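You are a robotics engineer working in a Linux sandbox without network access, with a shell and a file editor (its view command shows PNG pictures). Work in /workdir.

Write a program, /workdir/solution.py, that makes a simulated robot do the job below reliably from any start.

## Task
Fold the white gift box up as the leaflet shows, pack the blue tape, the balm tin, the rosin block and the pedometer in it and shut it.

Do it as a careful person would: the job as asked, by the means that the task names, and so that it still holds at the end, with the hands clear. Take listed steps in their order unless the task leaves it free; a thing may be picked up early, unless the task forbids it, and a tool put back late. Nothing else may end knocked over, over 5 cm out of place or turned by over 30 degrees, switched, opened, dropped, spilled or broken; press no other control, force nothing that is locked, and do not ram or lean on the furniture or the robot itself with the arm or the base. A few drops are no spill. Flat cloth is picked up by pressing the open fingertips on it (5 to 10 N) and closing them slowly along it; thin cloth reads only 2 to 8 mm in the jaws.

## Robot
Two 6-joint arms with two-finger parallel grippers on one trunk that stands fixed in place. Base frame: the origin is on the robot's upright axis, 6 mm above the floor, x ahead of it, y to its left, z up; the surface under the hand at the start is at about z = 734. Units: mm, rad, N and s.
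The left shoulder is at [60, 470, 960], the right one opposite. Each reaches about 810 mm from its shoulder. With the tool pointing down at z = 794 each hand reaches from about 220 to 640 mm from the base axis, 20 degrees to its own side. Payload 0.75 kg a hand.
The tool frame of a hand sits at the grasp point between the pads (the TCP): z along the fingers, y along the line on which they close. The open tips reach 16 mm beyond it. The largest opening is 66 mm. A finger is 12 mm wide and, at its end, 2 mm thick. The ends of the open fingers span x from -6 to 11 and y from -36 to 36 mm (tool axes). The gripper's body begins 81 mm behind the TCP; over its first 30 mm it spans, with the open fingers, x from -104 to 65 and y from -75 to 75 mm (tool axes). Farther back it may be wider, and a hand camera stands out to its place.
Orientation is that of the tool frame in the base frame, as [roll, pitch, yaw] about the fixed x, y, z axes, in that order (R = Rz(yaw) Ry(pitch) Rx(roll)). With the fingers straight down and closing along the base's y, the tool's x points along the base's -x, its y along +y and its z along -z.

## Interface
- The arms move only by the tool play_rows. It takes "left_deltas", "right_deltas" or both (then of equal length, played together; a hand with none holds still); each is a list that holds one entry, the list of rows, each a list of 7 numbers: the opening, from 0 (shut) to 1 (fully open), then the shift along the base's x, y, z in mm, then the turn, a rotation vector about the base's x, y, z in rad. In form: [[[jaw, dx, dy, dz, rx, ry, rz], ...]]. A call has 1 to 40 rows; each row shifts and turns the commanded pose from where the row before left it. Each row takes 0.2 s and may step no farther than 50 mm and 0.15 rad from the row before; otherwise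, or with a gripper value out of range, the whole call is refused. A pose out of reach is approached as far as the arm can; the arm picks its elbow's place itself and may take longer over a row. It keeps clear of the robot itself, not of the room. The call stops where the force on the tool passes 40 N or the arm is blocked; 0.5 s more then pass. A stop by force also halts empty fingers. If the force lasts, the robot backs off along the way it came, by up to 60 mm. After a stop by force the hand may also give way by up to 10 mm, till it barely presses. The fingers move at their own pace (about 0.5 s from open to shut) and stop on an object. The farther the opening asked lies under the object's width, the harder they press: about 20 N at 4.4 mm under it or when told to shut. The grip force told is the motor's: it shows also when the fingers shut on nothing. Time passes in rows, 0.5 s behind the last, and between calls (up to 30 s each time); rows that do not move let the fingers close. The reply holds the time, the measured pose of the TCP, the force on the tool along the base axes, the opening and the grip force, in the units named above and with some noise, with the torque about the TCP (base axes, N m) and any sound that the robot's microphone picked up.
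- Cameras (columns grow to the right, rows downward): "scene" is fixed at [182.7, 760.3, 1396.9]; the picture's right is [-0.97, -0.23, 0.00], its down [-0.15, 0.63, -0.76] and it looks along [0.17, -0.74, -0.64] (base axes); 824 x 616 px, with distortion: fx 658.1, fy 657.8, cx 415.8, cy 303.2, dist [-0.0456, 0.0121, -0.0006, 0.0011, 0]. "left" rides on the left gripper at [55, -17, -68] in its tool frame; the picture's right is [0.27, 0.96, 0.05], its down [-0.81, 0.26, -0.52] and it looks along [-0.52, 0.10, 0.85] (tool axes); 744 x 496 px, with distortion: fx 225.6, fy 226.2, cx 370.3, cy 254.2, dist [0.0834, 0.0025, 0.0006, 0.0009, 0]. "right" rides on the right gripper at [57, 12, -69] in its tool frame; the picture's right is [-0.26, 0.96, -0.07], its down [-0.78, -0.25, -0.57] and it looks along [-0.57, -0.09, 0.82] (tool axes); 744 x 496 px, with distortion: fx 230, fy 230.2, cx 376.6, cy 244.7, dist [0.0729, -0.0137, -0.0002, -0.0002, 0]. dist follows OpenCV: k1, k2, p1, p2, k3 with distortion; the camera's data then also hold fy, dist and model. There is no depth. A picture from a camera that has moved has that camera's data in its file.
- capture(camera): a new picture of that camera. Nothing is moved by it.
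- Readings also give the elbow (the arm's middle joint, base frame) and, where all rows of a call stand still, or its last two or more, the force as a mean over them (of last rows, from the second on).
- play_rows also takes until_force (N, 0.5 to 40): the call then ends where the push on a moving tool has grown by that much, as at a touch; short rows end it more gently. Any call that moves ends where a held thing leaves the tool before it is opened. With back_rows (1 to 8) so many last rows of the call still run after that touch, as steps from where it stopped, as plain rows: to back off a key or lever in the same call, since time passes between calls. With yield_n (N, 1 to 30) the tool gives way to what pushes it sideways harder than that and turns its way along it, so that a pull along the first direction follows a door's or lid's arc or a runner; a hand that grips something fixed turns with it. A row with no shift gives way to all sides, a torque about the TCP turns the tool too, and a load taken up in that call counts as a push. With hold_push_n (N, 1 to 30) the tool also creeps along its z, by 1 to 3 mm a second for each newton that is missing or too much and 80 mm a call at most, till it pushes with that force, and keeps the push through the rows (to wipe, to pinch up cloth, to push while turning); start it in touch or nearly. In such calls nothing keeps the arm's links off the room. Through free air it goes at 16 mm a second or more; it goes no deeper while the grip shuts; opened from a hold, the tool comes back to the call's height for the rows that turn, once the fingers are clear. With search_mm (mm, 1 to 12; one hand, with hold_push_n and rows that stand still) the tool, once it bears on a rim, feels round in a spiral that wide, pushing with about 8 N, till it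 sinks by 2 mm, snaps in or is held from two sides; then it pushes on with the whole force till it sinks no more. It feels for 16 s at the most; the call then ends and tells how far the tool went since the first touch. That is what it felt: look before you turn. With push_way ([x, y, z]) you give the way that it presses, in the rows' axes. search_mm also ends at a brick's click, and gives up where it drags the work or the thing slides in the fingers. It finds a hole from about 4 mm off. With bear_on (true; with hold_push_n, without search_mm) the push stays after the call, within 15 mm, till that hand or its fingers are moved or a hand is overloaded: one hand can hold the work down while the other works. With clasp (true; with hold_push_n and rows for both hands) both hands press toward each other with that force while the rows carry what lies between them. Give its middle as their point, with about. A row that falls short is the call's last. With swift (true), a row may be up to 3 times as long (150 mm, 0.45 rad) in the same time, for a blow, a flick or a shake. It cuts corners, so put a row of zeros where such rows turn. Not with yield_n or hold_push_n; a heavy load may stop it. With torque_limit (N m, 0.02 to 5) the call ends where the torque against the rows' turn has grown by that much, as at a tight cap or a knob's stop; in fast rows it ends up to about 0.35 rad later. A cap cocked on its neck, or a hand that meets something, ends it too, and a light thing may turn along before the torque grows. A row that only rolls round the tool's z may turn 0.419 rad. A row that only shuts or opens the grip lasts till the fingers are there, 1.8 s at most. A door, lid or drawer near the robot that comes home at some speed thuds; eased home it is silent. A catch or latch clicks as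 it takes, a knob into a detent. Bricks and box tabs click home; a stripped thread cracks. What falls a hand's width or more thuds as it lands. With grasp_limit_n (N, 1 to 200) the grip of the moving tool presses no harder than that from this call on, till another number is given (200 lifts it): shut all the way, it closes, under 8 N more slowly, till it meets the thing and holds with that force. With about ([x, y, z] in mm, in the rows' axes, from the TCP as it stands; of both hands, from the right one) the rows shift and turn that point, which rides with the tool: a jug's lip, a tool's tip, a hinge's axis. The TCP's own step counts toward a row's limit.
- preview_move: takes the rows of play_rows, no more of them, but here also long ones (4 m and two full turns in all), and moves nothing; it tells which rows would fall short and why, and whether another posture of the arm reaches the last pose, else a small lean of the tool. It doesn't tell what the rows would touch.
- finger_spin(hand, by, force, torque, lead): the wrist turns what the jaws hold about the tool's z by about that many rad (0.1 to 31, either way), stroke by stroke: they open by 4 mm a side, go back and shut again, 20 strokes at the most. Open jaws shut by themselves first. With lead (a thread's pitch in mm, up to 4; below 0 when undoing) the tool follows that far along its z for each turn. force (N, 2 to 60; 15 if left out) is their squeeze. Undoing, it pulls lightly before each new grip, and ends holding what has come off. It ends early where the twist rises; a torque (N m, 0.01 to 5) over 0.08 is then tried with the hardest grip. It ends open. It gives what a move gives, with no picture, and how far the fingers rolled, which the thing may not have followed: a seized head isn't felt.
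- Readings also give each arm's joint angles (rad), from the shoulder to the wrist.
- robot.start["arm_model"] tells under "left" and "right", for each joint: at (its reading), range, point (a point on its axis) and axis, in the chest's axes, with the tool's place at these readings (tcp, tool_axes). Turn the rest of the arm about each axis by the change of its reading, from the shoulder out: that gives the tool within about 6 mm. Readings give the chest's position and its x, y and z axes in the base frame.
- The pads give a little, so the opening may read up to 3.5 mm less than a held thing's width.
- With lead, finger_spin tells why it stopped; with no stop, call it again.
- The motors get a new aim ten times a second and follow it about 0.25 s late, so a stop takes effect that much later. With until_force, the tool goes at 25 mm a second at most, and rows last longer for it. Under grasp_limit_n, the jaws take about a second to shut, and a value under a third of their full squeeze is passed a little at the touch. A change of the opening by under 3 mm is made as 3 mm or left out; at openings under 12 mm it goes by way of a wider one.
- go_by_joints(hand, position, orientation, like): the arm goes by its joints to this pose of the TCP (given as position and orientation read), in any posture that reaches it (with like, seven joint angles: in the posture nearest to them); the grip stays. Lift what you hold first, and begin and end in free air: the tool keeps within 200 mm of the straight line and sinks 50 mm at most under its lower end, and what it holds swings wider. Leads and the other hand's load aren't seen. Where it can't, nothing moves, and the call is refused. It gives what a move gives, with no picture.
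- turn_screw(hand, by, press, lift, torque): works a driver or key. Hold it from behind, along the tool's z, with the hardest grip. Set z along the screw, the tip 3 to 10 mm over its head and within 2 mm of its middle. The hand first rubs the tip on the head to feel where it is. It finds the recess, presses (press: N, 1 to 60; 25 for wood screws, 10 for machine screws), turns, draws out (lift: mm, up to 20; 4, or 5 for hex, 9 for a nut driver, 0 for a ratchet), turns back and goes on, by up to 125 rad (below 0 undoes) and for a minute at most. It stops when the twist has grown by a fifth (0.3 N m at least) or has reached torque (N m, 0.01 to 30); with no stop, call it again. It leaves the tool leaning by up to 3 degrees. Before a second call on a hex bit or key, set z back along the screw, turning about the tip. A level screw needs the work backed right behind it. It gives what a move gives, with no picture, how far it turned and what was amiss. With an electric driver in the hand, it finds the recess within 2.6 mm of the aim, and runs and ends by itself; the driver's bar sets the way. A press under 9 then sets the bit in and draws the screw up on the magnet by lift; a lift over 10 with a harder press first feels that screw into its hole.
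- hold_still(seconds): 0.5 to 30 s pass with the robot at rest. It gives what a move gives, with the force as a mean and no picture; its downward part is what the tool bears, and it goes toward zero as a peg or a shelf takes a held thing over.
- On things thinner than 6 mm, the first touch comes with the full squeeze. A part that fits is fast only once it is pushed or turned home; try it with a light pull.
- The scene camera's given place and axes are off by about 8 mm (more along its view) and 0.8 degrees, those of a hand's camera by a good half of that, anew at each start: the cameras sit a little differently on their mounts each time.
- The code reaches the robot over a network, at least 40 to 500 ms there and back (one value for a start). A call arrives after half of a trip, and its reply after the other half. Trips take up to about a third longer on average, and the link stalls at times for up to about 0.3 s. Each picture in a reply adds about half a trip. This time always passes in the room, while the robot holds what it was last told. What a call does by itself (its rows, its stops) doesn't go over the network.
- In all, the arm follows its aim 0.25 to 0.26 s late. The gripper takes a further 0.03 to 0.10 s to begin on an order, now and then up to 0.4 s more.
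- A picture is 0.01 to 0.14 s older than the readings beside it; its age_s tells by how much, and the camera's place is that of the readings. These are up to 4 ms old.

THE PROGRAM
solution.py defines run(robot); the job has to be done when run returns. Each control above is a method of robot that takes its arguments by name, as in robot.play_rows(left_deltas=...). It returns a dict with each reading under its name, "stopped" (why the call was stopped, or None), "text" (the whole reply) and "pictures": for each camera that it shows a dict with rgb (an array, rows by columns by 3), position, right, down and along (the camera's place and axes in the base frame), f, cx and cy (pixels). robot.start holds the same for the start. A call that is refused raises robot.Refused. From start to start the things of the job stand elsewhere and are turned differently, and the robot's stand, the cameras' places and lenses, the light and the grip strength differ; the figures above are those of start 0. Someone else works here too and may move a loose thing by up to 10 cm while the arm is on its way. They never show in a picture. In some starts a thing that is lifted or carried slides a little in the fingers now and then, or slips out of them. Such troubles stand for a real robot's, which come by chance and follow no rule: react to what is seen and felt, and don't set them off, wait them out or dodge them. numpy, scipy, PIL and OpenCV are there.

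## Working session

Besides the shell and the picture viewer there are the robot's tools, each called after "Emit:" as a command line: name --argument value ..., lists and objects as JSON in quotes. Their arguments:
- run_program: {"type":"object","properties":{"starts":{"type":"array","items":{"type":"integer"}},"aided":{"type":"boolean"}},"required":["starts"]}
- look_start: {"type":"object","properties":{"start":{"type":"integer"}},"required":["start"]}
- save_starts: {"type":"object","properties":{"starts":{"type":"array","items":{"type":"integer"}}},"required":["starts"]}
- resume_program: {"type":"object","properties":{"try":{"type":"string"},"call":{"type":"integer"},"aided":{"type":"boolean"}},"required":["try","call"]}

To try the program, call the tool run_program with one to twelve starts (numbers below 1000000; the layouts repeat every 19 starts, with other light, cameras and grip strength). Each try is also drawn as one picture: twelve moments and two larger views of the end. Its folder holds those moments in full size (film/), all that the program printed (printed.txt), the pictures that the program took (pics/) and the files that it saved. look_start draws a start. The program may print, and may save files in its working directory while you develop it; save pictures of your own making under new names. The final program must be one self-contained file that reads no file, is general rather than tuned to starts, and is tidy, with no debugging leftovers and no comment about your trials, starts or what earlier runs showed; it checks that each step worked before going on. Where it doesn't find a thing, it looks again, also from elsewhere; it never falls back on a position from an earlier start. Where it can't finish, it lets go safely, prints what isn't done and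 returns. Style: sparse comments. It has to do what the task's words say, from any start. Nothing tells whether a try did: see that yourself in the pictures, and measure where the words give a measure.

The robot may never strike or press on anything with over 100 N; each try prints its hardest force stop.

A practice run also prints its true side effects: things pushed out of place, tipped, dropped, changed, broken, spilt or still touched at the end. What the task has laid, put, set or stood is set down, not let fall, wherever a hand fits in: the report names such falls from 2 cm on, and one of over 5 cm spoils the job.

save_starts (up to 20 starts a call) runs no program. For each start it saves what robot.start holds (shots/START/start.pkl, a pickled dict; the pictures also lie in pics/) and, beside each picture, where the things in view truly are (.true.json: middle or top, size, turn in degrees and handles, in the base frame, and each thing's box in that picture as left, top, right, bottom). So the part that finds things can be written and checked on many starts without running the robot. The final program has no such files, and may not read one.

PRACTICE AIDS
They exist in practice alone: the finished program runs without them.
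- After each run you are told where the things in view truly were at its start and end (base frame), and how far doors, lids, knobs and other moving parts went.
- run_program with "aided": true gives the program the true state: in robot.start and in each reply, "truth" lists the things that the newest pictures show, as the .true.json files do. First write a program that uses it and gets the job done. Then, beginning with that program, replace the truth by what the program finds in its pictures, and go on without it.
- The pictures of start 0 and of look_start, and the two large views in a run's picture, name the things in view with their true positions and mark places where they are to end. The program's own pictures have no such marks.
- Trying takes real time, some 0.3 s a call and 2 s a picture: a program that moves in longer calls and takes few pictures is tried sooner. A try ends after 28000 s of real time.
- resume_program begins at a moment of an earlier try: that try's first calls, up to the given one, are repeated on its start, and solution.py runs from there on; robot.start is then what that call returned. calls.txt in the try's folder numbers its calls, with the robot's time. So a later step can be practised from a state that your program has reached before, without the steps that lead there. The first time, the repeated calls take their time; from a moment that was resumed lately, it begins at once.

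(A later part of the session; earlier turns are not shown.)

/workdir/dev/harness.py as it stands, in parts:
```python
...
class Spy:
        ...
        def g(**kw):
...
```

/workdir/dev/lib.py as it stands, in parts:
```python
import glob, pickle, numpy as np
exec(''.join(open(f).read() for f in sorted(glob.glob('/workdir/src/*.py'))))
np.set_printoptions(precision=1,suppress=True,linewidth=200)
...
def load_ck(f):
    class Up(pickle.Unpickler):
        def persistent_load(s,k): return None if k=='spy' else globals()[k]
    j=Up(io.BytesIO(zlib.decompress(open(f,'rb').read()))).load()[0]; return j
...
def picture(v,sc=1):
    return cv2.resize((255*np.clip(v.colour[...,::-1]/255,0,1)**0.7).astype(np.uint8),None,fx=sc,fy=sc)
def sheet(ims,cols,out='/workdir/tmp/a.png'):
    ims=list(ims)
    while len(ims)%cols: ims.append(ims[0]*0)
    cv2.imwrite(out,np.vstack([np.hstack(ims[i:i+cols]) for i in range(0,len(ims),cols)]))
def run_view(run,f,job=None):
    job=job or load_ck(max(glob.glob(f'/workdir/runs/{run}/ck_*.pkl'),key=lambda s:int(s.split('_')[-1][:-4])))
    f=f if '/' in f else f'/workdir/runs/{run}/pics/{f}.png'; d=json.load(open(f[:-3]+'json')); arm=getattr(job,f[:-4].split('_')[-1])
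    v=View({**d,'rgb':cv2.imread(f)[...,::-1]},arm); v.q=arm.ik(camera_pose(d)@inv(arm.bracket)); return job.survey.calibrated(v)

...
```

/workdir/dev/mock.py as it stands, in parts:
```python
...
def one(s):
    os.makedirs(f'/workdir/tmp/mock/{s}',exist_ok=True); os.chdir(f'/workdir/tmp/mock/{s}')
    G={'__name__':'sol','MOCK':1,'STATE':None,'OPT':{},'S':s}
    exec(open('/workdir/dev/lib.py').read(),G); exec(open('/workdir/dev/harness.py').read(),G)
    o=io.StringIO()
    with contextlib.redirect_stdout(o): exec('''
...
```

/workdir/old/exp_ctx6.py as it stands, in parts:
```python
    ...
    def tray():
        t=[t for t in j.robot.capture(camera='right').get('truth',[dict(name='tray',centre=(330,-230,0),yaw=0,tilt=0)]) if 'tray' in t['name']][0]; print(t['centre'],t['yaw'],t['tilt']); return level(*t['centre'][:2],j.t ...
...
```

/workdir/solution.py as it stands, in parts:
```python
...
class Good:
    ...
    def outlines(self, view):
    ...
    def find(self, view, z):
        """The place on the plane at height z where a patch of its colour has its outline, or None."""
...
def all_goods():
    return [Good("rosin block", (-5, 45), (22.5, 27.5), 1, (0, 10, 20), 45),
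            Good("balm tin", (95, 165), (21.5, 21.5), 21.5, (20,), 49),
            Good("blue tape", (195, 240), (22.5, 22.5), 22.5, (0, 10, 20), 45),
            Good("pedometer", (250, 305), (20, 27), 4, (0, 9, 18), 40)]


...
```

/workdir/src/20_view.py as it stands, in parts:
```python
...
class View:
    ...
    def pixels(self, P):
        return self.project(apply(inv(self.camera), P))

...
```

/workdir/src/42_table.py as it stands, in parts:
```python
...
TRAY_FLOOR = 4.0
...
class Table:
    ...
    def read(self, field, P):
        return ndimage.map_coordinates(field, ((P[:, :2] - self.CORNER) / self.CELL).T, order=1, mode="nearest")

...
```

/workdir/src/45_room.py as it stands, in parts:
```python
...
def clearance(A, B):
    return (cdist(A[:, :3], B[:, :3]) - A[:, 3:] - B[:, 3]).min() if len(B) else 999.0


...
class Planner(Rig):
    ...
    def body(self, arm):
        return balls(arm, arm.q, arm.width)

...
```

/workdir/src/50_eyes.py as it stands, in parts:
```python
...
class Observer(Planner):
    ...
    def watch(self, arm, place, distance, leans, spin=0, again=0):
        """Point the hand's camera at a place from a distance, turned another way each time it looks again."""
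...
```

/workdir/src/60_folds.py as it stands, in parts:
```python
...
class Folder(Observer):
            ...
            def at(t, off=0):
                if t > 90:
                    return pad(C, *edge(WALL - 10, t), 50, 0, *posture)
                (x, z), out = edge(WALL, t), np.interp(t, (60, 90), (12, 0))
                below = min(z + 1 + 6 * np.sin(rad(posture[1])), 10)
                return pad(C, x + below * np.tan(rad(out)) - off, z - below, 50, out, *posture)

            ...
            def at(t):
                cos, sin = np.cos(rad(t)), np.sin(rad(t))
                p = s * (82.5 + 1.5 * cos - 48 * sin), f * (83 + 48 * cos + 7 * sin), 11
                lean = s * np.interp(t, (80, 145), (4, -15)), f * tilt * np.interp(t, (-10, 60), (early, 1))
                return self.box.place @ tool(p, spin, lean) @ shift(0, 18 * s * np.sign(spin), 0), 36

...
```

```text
truly, parts that move: white gift box left front ear turns from 90 (shut) to 0 (open) degrees: -0 at the start, -45.8 to 146.3 on the way, 89.6 at the end; white gift box front wall turns from 90 (shut) to 0 (open) degrees: -0 at the start, -0 to 91.3 on the way, 89.5 at the end; white gift box wall top turns from 90 (shut) to 0 (open) degrees: -0 at the start, -0.1 to 97.3 on the way, 79 at the end; white gift box inner wall turns from 90 (shut) to 0 (open) degrees: 0 at the start, 0 to 110.5 on the way, 100 at the end; white gift box left side turns from 90 (shut) to 0 (open) degrees: 0 at the start, 0 to 150.9 on the way, 90 at the end; white gift box right front ear turns from 90 (shut) to 0 (open) degrees: -0 at the start, -25.3 to 148.4 on the way, 89.6 at the end; white gift box right side turns from 90 (shut) to 0 (open) degrees: 0 at the start, 0 to 145.2 on the way, 89.4 at the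 end; white gift box left back ear turns from 90 (shut) to 0 (open) degrees: 0 at the start, -45.7 to 146.5 on the way, 83.8 at the end
[382,120,8 c46.7] [382,90,8 c2.9] pinch holds(21.7) holds holds holds start start fold fold fold [396,91,1 c0.5] holds holds fold strai strai start roll !#465 a move was cut short (stopped in row 23 (right hand): the force on the tool! roll [440,35,9 c3.3] pinch fold fold [437,24,11 c2.1] raise(2.2) [400,15,20 c0.8] pinch bend bend !#660 the fingers shut on nothing! bend !#681 the fingers shut on nothing! bend trans trans trans trans [394,132,18 c0.1] pinch FAIL #833 return_tray:1940>move_tray:1776>find_tray:1306 Failed('the tray was not found')

start 36: the program ran to its end; ended at 1919 s after 774 calls; force stops 1, the hardest at 40 N; side effects: none; picture: runs/070_start36/film.png
truly, at the start (base frame, mm): white gift box middle [425.0, 159.0, 738.0], turned 5.0 degrees; blue tape middle [558.0, -292.0, 750.0], turned 94.0 degrees; white gift box inside top [425.0, 161.0, 739.0], turned 5.0 degrees; balm tin middle [476.0, -267.0, 750.0], turned -91.0 degrees; rosin block middle [479.0, -189.0, 750.0], turned -147.0 degrees; pedometer middle [555.0, -200.0, 749.0], turned -94.0 degrees; gift goods tray middle [511.0, -230.0, 741.0], turned -4.0 degrees; white gift box left side middle [320.0, 150.0, 738.0], turned to 0.0 degrees (shut 90.0, open 0.0); white gift box left front ear middle [329.0, 38.0, 738.0], turned to -0.0 degrees (shut 90.0, open 0.0); white gift box inner wall middle [439.0, -6.0, 738.0], turned to 0.0 degrees (shut 90.0, open 0.0); white gift box front wall middle [434.0, 48.0, 738.0], turned to -0.0 degrees (shut 90.0, open 0.0); white gift box wall top middle [437.0, 21.0, 738.0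], turned to -0.0 degrees (shut 90.0, open 0.0); white gift box left back ear middle [311.0, 260.0, 738.0], turned to 0.0 degrees (shut 90.0, open 0.0); white gift box back wall middle [416.0, 269.0, 738.0], turned to -0.0 degrees (shut 90.0, open 0.0); white gift box right side middle [531.0, 167.0, 738.0], turned to 0.0 degrees (shut 90.0, open 0.0); white gift box right front ear middle [540.0, 55.0, 738.0], turned to -0.0 degrees (shut 90.0, open 0.0)
truly, at the end (base frame, mm): white gift box inside top [389.0, 14.0, 739.0], turned 17.0 degrees; white gift box back wall middle [365.0, 97.0, 762.0], turned to 87.5 degrees (shut 90.0, open 0.0); white gift box right back ear middle [418.0, 108.0, 762.0], turned to 89.4 degrees (shut 90.0, open 0.0); white gift box wall top middle [414.0, -67.0, 786.0], turned to 86.5 degrees (shut 90.0, open 0.0); gift goods tray middle [511.0, -230.0, 741.0], turned -4.0 degrees; white gift box front wall middle [415.0, -70.0, 762.0], turned to 89.4 degrees (shut 90.0, open 0.0); white gift box inner wall middle [413.0, -64.0, 763.0], turned to 92.7 degrees (shut 90.0, open 0.0); white gift box lid middle [388.0, 20.0, 783.0], turned to 94.8 degrees (shut 90.0, open 0.0); white gift box right lid wing middle [463.0, 40.0, 764.0], turned to 87.9 degrees (shut 90.0, open 0.0); white gift box right front ear middle [464.0, -52.0, 762.0], turned to 89.6 degrees (shut 90.0, open 0.0); white gift box right side middle [468.0, 36.0, 762.0], turned to 89.7 degrees (shut 90.0, open 0.0); white gift box left side middle [312.0, -11.0, 762.0], turned to 90.1 degrees (shut 90.0, open 0.0); white gift box left lid wing middle [314.0, -5.0, 764.0], turned to 88.2 degrees (shut 90.0, open 0.0)
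truly, parts that move: white gift box left side turns from 90 (shut) to 0 (open) degrees: 0 at the start, 0 to 147 on the way, 90.1 at the end; white gift box left front ear turns from 90 (shut) to 0 (open) degrees: -0 at the start, -29 to 145.8 on the way, 89.6 at the end; white gift box inner wall turns from 90 (shut) to 0 (open) degrees: 0 at the start, 0 to 110.9 on the way, 92.7 at the end; white gift box front wall turns from 90 (shut) to 0 (open) degrees: -0 at the start, -0 to 90.5 on the way, 89.4 at the end; white gift box wall top turns from 90 (shut) to 0 (open) degrees: -0 at the start, -0.1 to 97.4 on the way, 86.5 at the end; white gift box left back ear turns from 90 (shut) to 0 (open) degrees: 0 at the start, -29 to 148 on the way, 89.4 at the end; white gift box back wall turns from 90 (shut) to 0 (open) degrees: -0 at the start, -2 to 90.5 on the way, 87.5 at the end; white gift box right side turns from 90 (shut) to 0 (open) degrees: 0 at the start, 0 to 146.5 on the way, 89.7 at the end
[382,80,11 c2.6] [382,80,11 c2.5] holds start start fold fold fold fold strai strai [381,85,12 c0.4] holds start roll [400,45,6 c3.4] pinch fold fold [401,34,11 c2.3] raise(2.4) !#473 a move was cut short (stopped in row 7 (right hand): the force on the tool ! [403,9,11 c2.4] raise(2.5) [390,45,20 c0.3] pinch bend bend bend trans trans trans trans closi DONE
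```

```bash
cd /workdir; ls runs/070_start21/pics | grep png | tail -4 | tr '\n' ' '; ls runs/070_start23/pics | grep png | tail -4 | tr '\n' ' '; cat > tmp/s9.py <<'E'
exec(open('/workdir/dev/lib.py').read().replace("open(f).read() for","open(f).read().replace('        return min(fits,','        print(np.round(sorted(f[0] for f in fits[1:])[:4],2).tolist()); return min(fits,') for"))
import sys
ims=[]
for a in sys.argv[2:]:
    run,k=a.split(':'); j=load_ck(max(glob.glob(f'/workdir/runs/{run}/ck_*.pkl'),key=lambda s:int(s.split('_')[-1][:-4])))
    f=sorted(glob.glob(f'/workdir/runs/{run}/pics/*_right.png'))[int(k)]
    v=run_view(run,f,j); g=all_goods()[int(sys.argv[1])]; im=picture(v,3)
    for o in g.outlines(v): cv2.polylines(im,[np.int32(o*3+1)],True,(255,255,0))
    g.find(v,j.ground+TRAY_FLOOR); u,w=np.int32(v.pixels(j.tray[None,:3,3])[0]*3); ims.append(cv2.getRectSubPix(im,(600,500),(int(u),int(w))))
sheet(ims,2)
E
python3 tmp/s9.py 0 070_start21:-4 070_start23:-4
```

```text
703_left.png 721_left.png 722_right.png 723_scene.png 599_left.png 615_left.png 616_right.png 617_scene.png [22.03, 22.22, 22.34]
[21.89, 22.33, 22.33]
```

View /workdir/tmp/a.png

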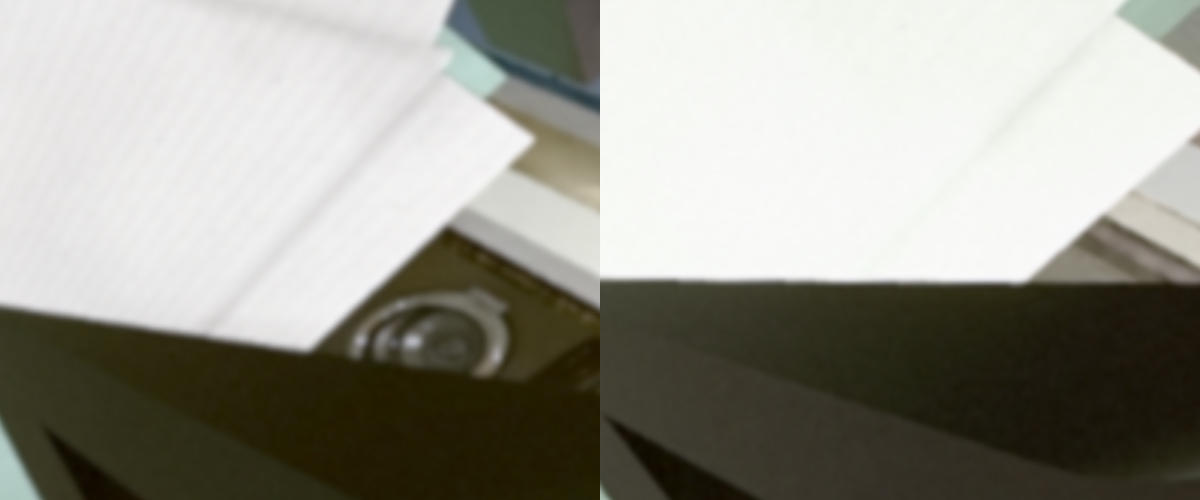

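```bash
cd /workdir && tail -4 runs/070_start21/log.txt | cut -c1-200; tail -3 runs/070_start21/calls.txt; cat > tmp/s10.py <<'E'
exec(open('/workdir/dev/lib.py').read().replace("open(f).read() for","open(f).read().replace('        return best[1] if best[0] >= min(needed','        print(\"needed\",needed,best[0]); return best[1] if best[0] >= min(needed') for"))
import sys,traceback
for run in sys.argv[1:]:
    j=load_ck(max(glob.glob(f'/workdir/runs/{run}/ck_*.pkl'),key=lambda s:int(s.split('_')[-1][:-4])))
    for a in j.arms:
        f=sorted(glob.glob(f'/workdir/runs/{run}/pics/*_{a.name}.png'))[-1]; a.q=a.goal=run_view(run,f,j).q; a.jaw=a.width=66; print(a.name,a.at[:3,3],a.q.round(2).tolist(),a.busy)
    print('apart',clearance(j.body(j.left),j.body(j.right)))
    def sw(a,w,jaw): print('swing',a.name); a.q=a.goal=w[-1]
    j.swing=sw
    try: j.watch(j.right,j.tray,290,[*product((-10, 0, -25), (0, -15, -30))])
    except Failed as e: print(e)
E
python3 tmp/s10.py 070_start21 070_start23
```

```text
#671 ===== watch cost 47.12 | r j2 -0.21 room 25 [np.float64(-150.0),(-10,-15)]
#671 ===== watch cost 47.06 | r j2 -0.21 room 16 [np.float64(60.0),(0,0)]
#671 ===== watch cost 46.93 | r j2 -0.21 room 29 [np.float64(150.0),(-10,0)]
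#671 >> FAIL #671 pack:1902>find_goods:1316 Failed('the rosin block was not found')
669 1827.2 s capture
670 1827.7 s capture
671 1829.0 s capture
left [ 387.6  146.8 1000. ] [-0.59, 0.24, 1.45, -0.41, 1.35, 2.5] False
right [ 332.6 -107.6  966.3] [0.78, 0.05, 1.89, 0.47, 0.74, -0.02] False
apart 206.9417174833302
there is no room for the hands
left [ 390.4  152.3 1006.2] [-0.62, 0.22, 1.44, -0.37, 1.32, 2.54] False
right [ 335.4 -103.8  969.4] [0.78, 0.03, 1.89, 0.41, 0.77, -0.13] False
apart 204.7874527188045
there is no room for the hands
```

```bash
cd /workdir && ls && wc -l src/*.py
```

```text
__pycache__
dev
old
pics
runs
shots
solution.py
src
start0
tmp
  102 src/00_head.py
  260 src/10_arm.py
  123 src/20_view.py
  114 src/30_box.py
   74 src/40_survey.py
   97 src/42_table.py
   51 src/43_goods.py
  121 src/44_track.py
  173 src/45_room.py
  201 src/50_eyes.py
  361 src/60_folds.py
  264 src/70_job.py
   14 src/80_run.py
 1955 total
```

```bash
cd /workdir && cat src/00_head.py src/10_arm.py src/20_view.py
```

```text
"""Fold a flat mailer box, pack four goods in it and shut it, with two soft arms."""
import re
from collections import namedtuple
from contextlib import contextmanager, suppress
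from functools import partial
from itertools import groupby, product

import cv2
import numpy as np
from scipy import ndimage
from scipy.spatial import cKDTree
from scipy.spatial.distance import cdist
from scipy.spatial.transform import Rotation

X, Y, Z = np.eye(3)
HANDS = ("left", "right")
rad, deg = np.radians, np.degrees


class Failed(Exception):
    """A step could not be done."""


# ---------------------------------------------------------------- geometry

def vec(*v):
    return np.array(v, float)


def norm(v):
    return np.linalg.norm(v, axis=-1)


def unit(v):
    v = np.asarray(v, float)
    return v / np.maximum(norm(v), 1e-9)[..., None]


def rot(w):
    return cv2.Rodrigues(np.asarray(w, float))[0]


def rotvec(R):
    return Rotation.from_matrix(R).as_rotvec()


def pose(R=np.eye(3), p=(0, 0, 0)):
    T = np.eye(4)
    T[:3, :3], T[:3, 3] = R, p
    return T


def shift(*p):
    return pose(p=p)


def twist(x):
    return pose(rot(x[:3]), x[3:6])


def untwist(T):
    return np.r_[rotvec(T[:3, :3]), T[:3, 3]]


def inv(T):
    return pose(T[:3, :3].T, -T[:3, :3].T @ T[:3, 3])


def apply(T, P):
    """Move points by one pose, or each by its own."""
    if T.ndim == 3:
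        return np.einsum("nij,nj->ni", T[:, :3, :3], P) + T[:, :3, 3]
    return np.asarray(P, float) @ T[:3, :3].T + T[:3, 3]


def turn(point, axis, degrees):
    R = rot(np.asarray(axis, float) * rad(degrees))
    return pose(R, point - R @ point)


def level(x, y, z, yaw):
    return pose(rot(Z * yaw), (x, y, z))


def heading(T):
    return np.arctan2(T[1, 0], T[0, 0])


def blend(A, B, t):
    R = rot(rotvec(B[:3, :3] @ A[:3, :3].T) * t) @ A[:3, :3]
    return pose(R, A[:3, 3] + (B[:3, 3] - A[:3, 3]) * t)


def gap(A, B):
    return norm(B[:3, 3] - A[:3, 3]), norm(rotvec(B[:3, :3] @ A[:3, :3].T))


def tool(p, spin=0, lean=(0, 0)):
    """Fingertips at p, pointing down. The jaws close along y turned by spin degrees;
    the hand's body leans toward +x and +y by the two lean angles."""
    return pose(rot(rad([-lean[1], lean[0], 0])) @ rot(Z * rad(spin)) @ rot(Y * np.pi), p)


# ---------------------------------------------------------------- arms

UPPER, FORE, HAND, BEND = 305.85, 300.0, 215.74, 0.19595
TIP = 16.0
OPEN = 66.0
FREE = np.zeros(6)
DEAD_BAND = vec(3, 19, 7, 2.5, 6, 4) * 1e-3
STIFFNESS = vec(300, 265, 227, 78, 37, 30)
SAG = vec(0, -3.4, -2.6, -3, -3, 0) * 1e-3


def lowest_corner(T):
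    return np.r_[np.tanh(T[2, :2] * -8) * (6, 2), 0]


class Arm:
    """Kinematics, calibration and friction model of one arm. Poses are those of the fingertips."""

    busy = False

    def __init__(self, name, start):
        model = start["arm_model"][name]
        self.name = name
        self.side = 1 if name == "left" else -1
        self.shoulder = np.add(model["point"][1], start["chest position"])
        self.limits = np.array(model["range"])[[0, 1, 3, 4, 5, 6]] + [0.07, -0.07]
        self.limits[2], self.limits[4, 0] = (0.42, 2.62), 0.16
        self.offset = np.zeros(6)
        self.read(start)
        self.bracket = inv(self.fk(self.q)) @ camera_pose(start["pictures"][name])
        self.mount = np.zeros(6)
        self.jaw = self.width
        # How each joint lags its aim: by a dead band, by sag under weight, and by a drifting rest.
        self.servo = np.r_[DEAD_BAND, SAG, np.zeros(6)]
        self.servo_cov = np.diag(np.r_[0.2 * DEAD_BAND, SAG * [0, 0.15, 0.4, 1, 1, 0], np.zeros(6)] ** 2)
        self.lose_aim()

    def read(self, reply):
        R = Rotation.from_euler("xyz", reply[self.name + "_orientation"]).as_matrix()
        self.q = self.ik(pose(R, reply[self.name + "_position"]) @ shift(0, 0, TIP))
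        self.width = reply[self.name + "_width"]

    def lose_aim(self):
        self.goal, self.way, self.force, self.synced = self.q, np.zeros(6), FREE, False
        self.aim = self.fk(self.q + self.lag_terms(self.q) @ self.servo)

    def chain(self, q):
        A = rot(Z * q[0])
        elbow = self.shoulder + A @ rot(Y * (q[1] + BEND))[:, 2] * UPPER
        B = A @ rot(Y * (q[1] + q[2]))
        wrist = elbow + B[:, 2] * FORE
        C = B @ rot(Z * q[3])
        R = C @ rot(Y * q[4]) @ rot(Z * q[5])
        axes = np.array([Z, A[:, 1], A[:, 1], B[:, 2], C[:, 1], R[:, 2]])
        points = np.array([self.shoulder, self.shoulder, elbow, wrist, wrist, wrist])
        return pose(R, wrist + R[:, 2] * HAND), axes, points

    def fk(self, q):
        return self.chain(q)[0]

    def ik(self, T):
        w = T[:3, 3] - T[:3, 2] * HAND - self.shoulder
        d = min(norm(w), UPPER + FORE - 1e-3)
        waist, slope = np.arctan2(w[1], w[0]), np.arccos(w[2] / norm(w))
        upper = slope - np.arccos((UPPER ** 2 + d * d - FORE ** 2) / (2 * UPPER * d)) - BEND
        fore = slope + np.arccos((FORE ** 2 + d * d - UPPER ** 2) / (2 * FORE * d))
        M = (rot(Z * waist) @ rot(Y * fore)).T @ T[:3, :3]
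        return vec(waist, upper, fore - upper, np.arctan2(M[1, 2], M[0, 2]),
                   np.arccos(np.clip(M[2, 2], -1, 1)), np.arctan2(M[2, 1], -M[2, 0]))

    def joints(self, T):
        return self.ik(T) - self.offset

    def margin(self, q):
        return min((q - self.limits[:, 0]).min(), (self.limits[:, 1] - q).min())

    @property
    def rest(self):
        return tool((330, 300 * self.side, 1020), -30 * self.side)

    @property
    def gaze(self):
        """The middle of the camera's free view, between the fingertips and the picture's top, in tool-like axes."""
        _, y, z = inv(self.bracket)[:3, 3]
        return self.bracket @ pose(rot(X * (0.78 - np.arctan2(y, z)) / 2) @ rot(Z * -np.pi / 2))

    @property
    def at(self):
        return self.fk(self.q + self.offset)

    @property
    def target(self):
        return self.fk(self.goal + self.offset)

    def lag_terms(self, q):
        T, axes, points = self.chain(q)
        weights = ((2, 7.8, (points[1] + 2 * points[2]) / 3), (3, 7.4, 0.4 * points[2] + 0.6 * points[3]),
                   (6, 7.0, apply(T, (-20, 0, -121))))
        load = sum((np.arange(6) < joints) * (axes * np.cross(middle - points, -Z * weight)).sum(1) / 1000
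                   for joints, weight, middle in weights)
        return np.hstack([np.diag(self.way), np.diag(load), np.eye(6)])

    def strain(self, q, force):
        """How far the joints' goals lie beyond q when the fingertips exert this force and torque (N mm)."""
        T, axes, points = self.chain(q)
        return (np.c_[np.cross(axes, T[:3, 3] - points), axes] / 1000 / STIFFNESS[:, None]) @ force

    @property
    def push(self):
        """The force at the fingertips, from how far the joints are held back."""
        held = self.goal + self.strain(self.goal, self.force) - self.q
        return np.linalg.lstsq(self.strain(self.q, np.eye(6, 3)), held, rcond=None)[0]

    def learn_lag(self, moved):
        self.servo_cov[12:, 12:] += np.eye(6) * (0.0004 + 0.001 * min(moved, 0.5)) ** 2
        sliding = abs(self.way) > 0.99
        H = self.lag_terms(self.q)[sliding]
        miss = (self.ik(self.aim) - self.q)[sliding] - H @ self.servo
        S = H @ self.servo_cov @ H.T + np.eye(len(H)) * 0.0025 ** 2
        gain = self.servo_cov @ H.T @ np.linalg.inv(S)
        self.servo += gain @ miss
        self.servo_cov -= gain @ H @ self.servo_cov

    def aims(self, q, force):
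        """Aims that bring the joints to q; where a joint reverses, its dead band is taken up first."""
        old, new, before = self.goal + self.strain(self.goal, self.force), q + self.strain(q, force), self.way
        self.way = np.clip(before + (new - old) / 0.0004, -1, 1)
        reverses = (abs(self.way - before) * DEAD_BAND).max() > 0.009
        steps = [old, new] if reverses and abs(new - old).max() < 0.05 else [new]
        self.goal, self.force = q, force
        return [self.fk(s + self.lag_terms(s) @ self.servo) for s in steps]

    def row(self, T, jaw):
        A, B = self.aim @ shift(0, 0, -TIP), T @ shift(0, 0, -TIP)
        self.aim, self.jaw = T, jaw
        return np.r_[np.clip(jaw / OPEN, 0, 1), B[:3, 3] - A[:3, 3], rotvec(B[:3, :3] @ A[:3, :3].T)].tolist()

    def line(self, stops, step):
        """Samples along straight lines through stops: a pose, or with it a jaw and a force to exert."""
        last, samples = (self.target, self.jaw, self.force), []
        for stop in stops:
            stop = stop if isinstance(stop, tuple) else (stop,)
            stop += (None, last[1], FREE)[len(stop):]
            stop = stop[0], stop[1], np.r_[stop[2], FREE][:6]
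            mm, angle = gap(last[0], stop[0])
            n = int(max(mm / step, angle / min(0.1, step * 0.02), abs(stop[1] - last[1]) / step / 2,
                        norm((stop[2] - last[2])[:3]) / 4, 0.01) + 0.999)
            samples += [(self.joints(blend(last[0], stop[0], t)), last[1] + (stop[1] - last[1]) * t,
                         last[2] + (stop[2] - last[2]) * t) for t in np.arange(1, n + 1) / n]
            last = stop
        return samples

    def sweep(self, ways, jaw):
        samples = []
        for a, b in zip([self.goal] + ways, ways):
            n = int(max(abs(b - a).max() / 0.11, gap(self.fk(a), self.fk(b))[0] / 28) + 0.99)
            samples += [a + (b - a) * t for t in np.arange(1, n + 1) / max(n, 1)]
        samples = [self.goal] + samples + [ways[-1]]
        samples[-2] = 0.3 * samples[max(-3, -len(samples))] + 0.7 * ways[-1]
        return [(q, jaw, FREE) for q in samples[1:]]


class Rig:
    """Plays joint paths on the robot."""

    def __init__(self, robot):
        self.robot = robot
        self.left, self.right = self.arms = [Arm(name, robot.start) for name in HANDS]

    def play(self, paths, free=True, **options):
        for arm, path in paths.items():
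            if min(arm.margin(q) for q, *_ in path) < min(0, arm.margin(arm.goal)) - 0.02:
                raise Failed(f"a pose is out of the {arm.name} arm's reach")
        began = {arm: arm.goal for arm in paths}
        ahead, last = [], {arm: arm.aim for arm in paths}
        for i in range(max(map(len, paths.values())) + 1):
            now = {arm: path[min(i, len(path) - 1)] for arm, path in paths.items()}
            aims = {arm: arm.aims(*now[arm][::2]) for arm in paths}
            for k in range(-max(map(len, aims.values())), 0):
                last = {arm: a[k] if len(a) >= -k else last[arm] for arm, a in aims.items()}
                ahead.append({arm: (last[arm], now[arm][1]) for arm in paths})
        while ahead:
            ahead = self.send(self.in_short_steps(ahead), options)
        for arm in paths:
            if free and arm.synced:
                arm.learn_lag(abs(arm.goal - began[arm]).max())

    def move(self, arm, *stops, step=12, free=True, **options):
        self.play({arm: arm.line(stops, step)}, free, **options)

    def work(self, arm, *stops, step=3, **options):
        self.move(arm, *stops, step=step, free=False, **options)

    def swing(self, arm, ways, jaw):
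        self.play({arm: arm.sweep(ways, jaw)}, arm.synced)
        if not arm.synced:
            self.sync(arm)

    def settle(self, arm, within=1.5):
        goal = arm.goal
        for _ in range(3):
            if gap(arm.at, arm.target)[0] < within:
                break
            arm.goal = np.where(abs(goal - arm.q) > 0.0015, arm.q, goal)
            self.play({arm: [(goal, arm.jaw, arm.force)]})

    def grip(self, arm, jaw, **options):
        """Shut the jaws at rest; open them with a slight rise, which keeps the robot's aim where it is."""
        q = arm.joints(shift(0, 0, 0.8) @ arm.target) if jaw > arm.jaw else arm.goal
        self.play({arm: [(arm.goal + (q - arm.goal) * t, jaw, arm.force) for t in (0.4, 0.7, 1)]}, False, **options)

    def sync(self, arm):
        self.anchor(arm)
        if arm.synced:
            arm.goal, arm.way = arm.q, np.zeros(6)

    def send(self, aims, options):
        """Play aims and give back those still to do: card that snaps through in the jaws ends a call early."""
        rows = {arm.name + "_deltas": [[arm.row(*aim[arm]) for aim in aims[:40]]] for arm in aims[0]}
        reply = self.robot.play_rows(**rows, **options)
        for arm in self.arms:
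            arm.read(reply)
        snapped = re.search(r"row (\d+) \((\w+) hand\): the held thing left", reply["text"])
        if snapped:
            rest = [{**{arm: (arm.aim, arm.jaw) for arm in self.arms}, **aim} for aim in aims[int(snapped[1]) - 1:]]
            for arm in self.arms:
                arm.aim, arm.synced = arm.fk(arm.q), False
            self.anchor(self.arms[HANDS.index(snapped[2])])
            return [{a: (blend(a.aim, T, t), jaw) for a, (T, jaw) in rest[0].items()} for t in (0.4, 0.7)] + rest
        if reply["stopped"]:
            for arm in self.arms:
                arm.lose_aim()
            raise Failed(f"a move was cut short ({reply['stopped']})")
        for arm in self.arms:
            if f"{arm.name} hand out of reach" in reply["text"]:
                arm.aim, arm.synced = arm.fk(arm.q + arm.lag_terms(arm.q) @ arm.servo), False
        return aims[40:]

    def anchor(self, arm):
        """Rows are relative, so give the robot one absolute aim. It refuses close to the other hand."""
        T = arm.aim @ shift(0, 0, -TIP)
        angles = Rotation.from_matrix(T[:3, :3]).as_euler("xyz")
        try:
            arm.read(self.robot.go_by_joints(hand=arm.name, position=T[:3, 3].tolist(), orientation=angles.tolist()))
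            arm.synced = True
        except self.robot.Refused:
            arm.synced = False

    def in_short_steps(self, aims):
        steps, last = [], {arm: arm.aim for arm in self.arms}
        for aim in aims:
            n = int(max((gap(last[arm], T) / vec(42, 0.145)).max() for arm, (T, _) in aim.items())) + 1
            steps += [{arm: (blend(last[arm], T, (i + 1) / n), jaw) for arm, (T, jaw) in aim.items()} for i in range(n)]
            last = {arm: T for arm, (T, _) in aim.items()}
        return steps

    def dwell(self, seconds):
        self.robot.hold_still(seconds=seconds)


# ---------------------------------------------------------------- pictures

def camera_pose(picture):
    axes = np.column_stack([picture["right"], picture["down"], picture["along"]])
    return pose(Rotation.from_matrix(axes).as_matrix(), picture["position"])


class View:
    """One picture, with the joints of the arm that took it."""

    def __init__(self, picture, arm=None):
        self.rgb = cv2.GaussianBlur(np.asarray(picture["rgb"], np.float32), (0, 0), 0.7)
        self.red = self.rgb[..., 0]
        self.focal = vec(picture["f"], picture.get("fy", picture["f"]))
        self.centre = vec(picture["cx"], picture["cy"])
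        self.dist = np.asarray(picture.get("dist", np.zeros(5)), float)
        self.arm, self.q = arm, arm and arm.q

    def calibrate(self, camera, white, table):
        """Set the camera's pose, take out its colour cast, and mark what is table and what is white."""
        self.camera, self.eye = camera, camera[:3, 3]
        self.colour = self.rgb * (white.mean() / white).astype(np.float32)
        self.light = self.colour.max(-1)
        self.tint, green = tint(self.colour), tint(table / white * 200)
        smooth = cv2.GaussianBlur(self.tint, (0, 0), 1)
        self.green = (smooth @ green / (green @ green)).astype(np.float32)
        plain = (abs(smooth @ unit(green[::-1] * (1, -1))) < 0.16) & (self.light > 50)
        self.table = plain & (self.green > 0.6) & (self.green < 2.6)
        self.white = plain & (abs(self.green) < 0.45)

    def pixels(self, P):
        return self.project(apply(inv(self.camera), P))

    def at(self, image, P):
        """The image's values where the points show, and 0 for those out of view."""
        uv = np.round(self.pixels(P)).astype(int)
        inside = np.clip(uv, 0, np.subtract(image.shape[1::-1], 1))
        return (image[inside[..., 1], inside[..., 0]].T * (uv == inside).all(-1).T).T

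    def project(self, P):
        k1, k2, p1, p2, k3 = self.dist
        flat = P[..., :2] / np.maximum(P[..., 2:], 1e-3)
        x, y = np.moveaxis(flat, -1, 0)
        r2 = x * x + y * y
        k = 1 + r2 * (k1 + r2 * (k2 + r2 * k3))
        bent = np.stack([x * k + 2 * p1 * x * y + p2 * (r2 + 2 * x * x),
                         y * k + p1 * (r2 + 2 * y * y) + 2 * p2 * x * y], -1)
        return np.where(r2[..., None] < 4, bent, np.clip(flat, -20, 20) * 2) * self.focal + self.centre

    def rays(self, uv):
        bent = (np.asarray(uv, float).reshape(-1, 1, 2) - self.centre) / self.focal
        flat = cv2.undistortPointsIter(bent, np.eye(3), self.dist, None, None, (cv2.TERM_CRITERIA_COUNT, 20, 0))
        return unit(np.insert(flat[:, 0], 2, 1, 1)) @ self.camera[:3, :3].T


def tint(rgb):
    return np.log((rgb[..., 1:] + 2) / (rgb[..., :1] + 2))


def sample(image, uv):
    return ndimage.map_coordinates(image, [uv[..., 1], uv[..., 0]], order=1, cval=np.nan)


def edge_normals(view, P, along, outward):
    uv = view.project(P)
    n = unit(view.project(P + 0.1 * along) - uv)[:, ::-1] * [-1, 1]
    return uv, n * np.sign((n * (view.project(P + 0.1 * outward) - uv)).sum(1))[:, None]


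def peaks(rows, k):
    """The peak of each row over the offsets k, favouring the middle: whether there is one, where, and its height."""
    j = (rows * np.exp(-0.5 * (k / k[-1]) ** 2)).argmax(1)
    a, b, c = (rows[np.arange(len(j)), np.clip(j + i, 0, len(k) - 1)] for i in (-1, 0, 1))
    return (j > 0) & (j < len(k) - 1), k[j] + np.clip(0.25 * (c - a) / np.maximum(2 * b - a - c, 1e-3), -0.75, 0.75), b


def seek_edges(image, uv, n, reach, darkest=0):
    """The steepest fall in brightness along each normal: found, and where."""
    k = np.arange(-reach - 1, reach + 1.01, 0.5)
    v = sample(image, uv[:, None] + n[:, None] * k[:, None])
    lit = cv2.erode((v > darkest).astype(np.uint8), np.ones((1, 15), np.uint8))[:, 2:-2]
    found, at, fall = peaks(np.nan_to_num(v[:, :-4] - v[:, 4:]) * lit, k[2:-2])
    return found & (fall > 16), uv + n * at[:, None]


def edge_points(segments, spacing):
    """Points, and directions there, spread along line segments."""
    points, along = [], []
    for a, b in segments:
        n = int(norm(b - a) / spacing)
        for t in (np.arange(n) + 0.5) / max(n, 1):
            points.append(a + (b - a) * t)
            along.append(unit(b - a))
    return np.array(points), np.array(along)


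def solve(miss, x, spread, soft, rounds=3):
    """Robust least squares with a prior of the given spread around zero. Gives x, misses and Jacobian."""
    for _ in range(rounds):
        r = miss(x)
        J = np.column_stack([miss(x + step) - r for step in np.diag(spread * 1e-3)]) * 1e3
        w = 1 / (soft ** 2 + r ** 2)
        x = x - spread * np.linalg.solve(J.T * w @ J + np.eye(len(x)), J.T @ (w * r) + x / spread)
    return x, miss(x), J / spread


def fit_edges(view, image, T, edges, reaches, spread, darkest=0):
    """Refine T, a rigid shape's pose in the camera. Also gives the fit's weights and the points that agree."""
    P, along, outward = edges
    x = np.zeros(6)
    for reach in reaches:
        M = twist(x) @ T
        uv, n = edge_normals(view, apply(M, P), along @ M[:3, :3].T, outward @ M[:3, :3].T)
        ok, seen = seek_edges(image, uv, n, reach, darkest)

        def miss(x):
            return ((view.project(apply(twist(x) @ T, P[ok])) - seen[ok]) * n[ok]).sum(1)

        x, r, J = solve(miss, x, spread, max(reach / 5, 0.6))
    ok[ok] = close = abs(r) < 0.9
    return twist(x) @ T, J[close].T @ J[close], ok
```

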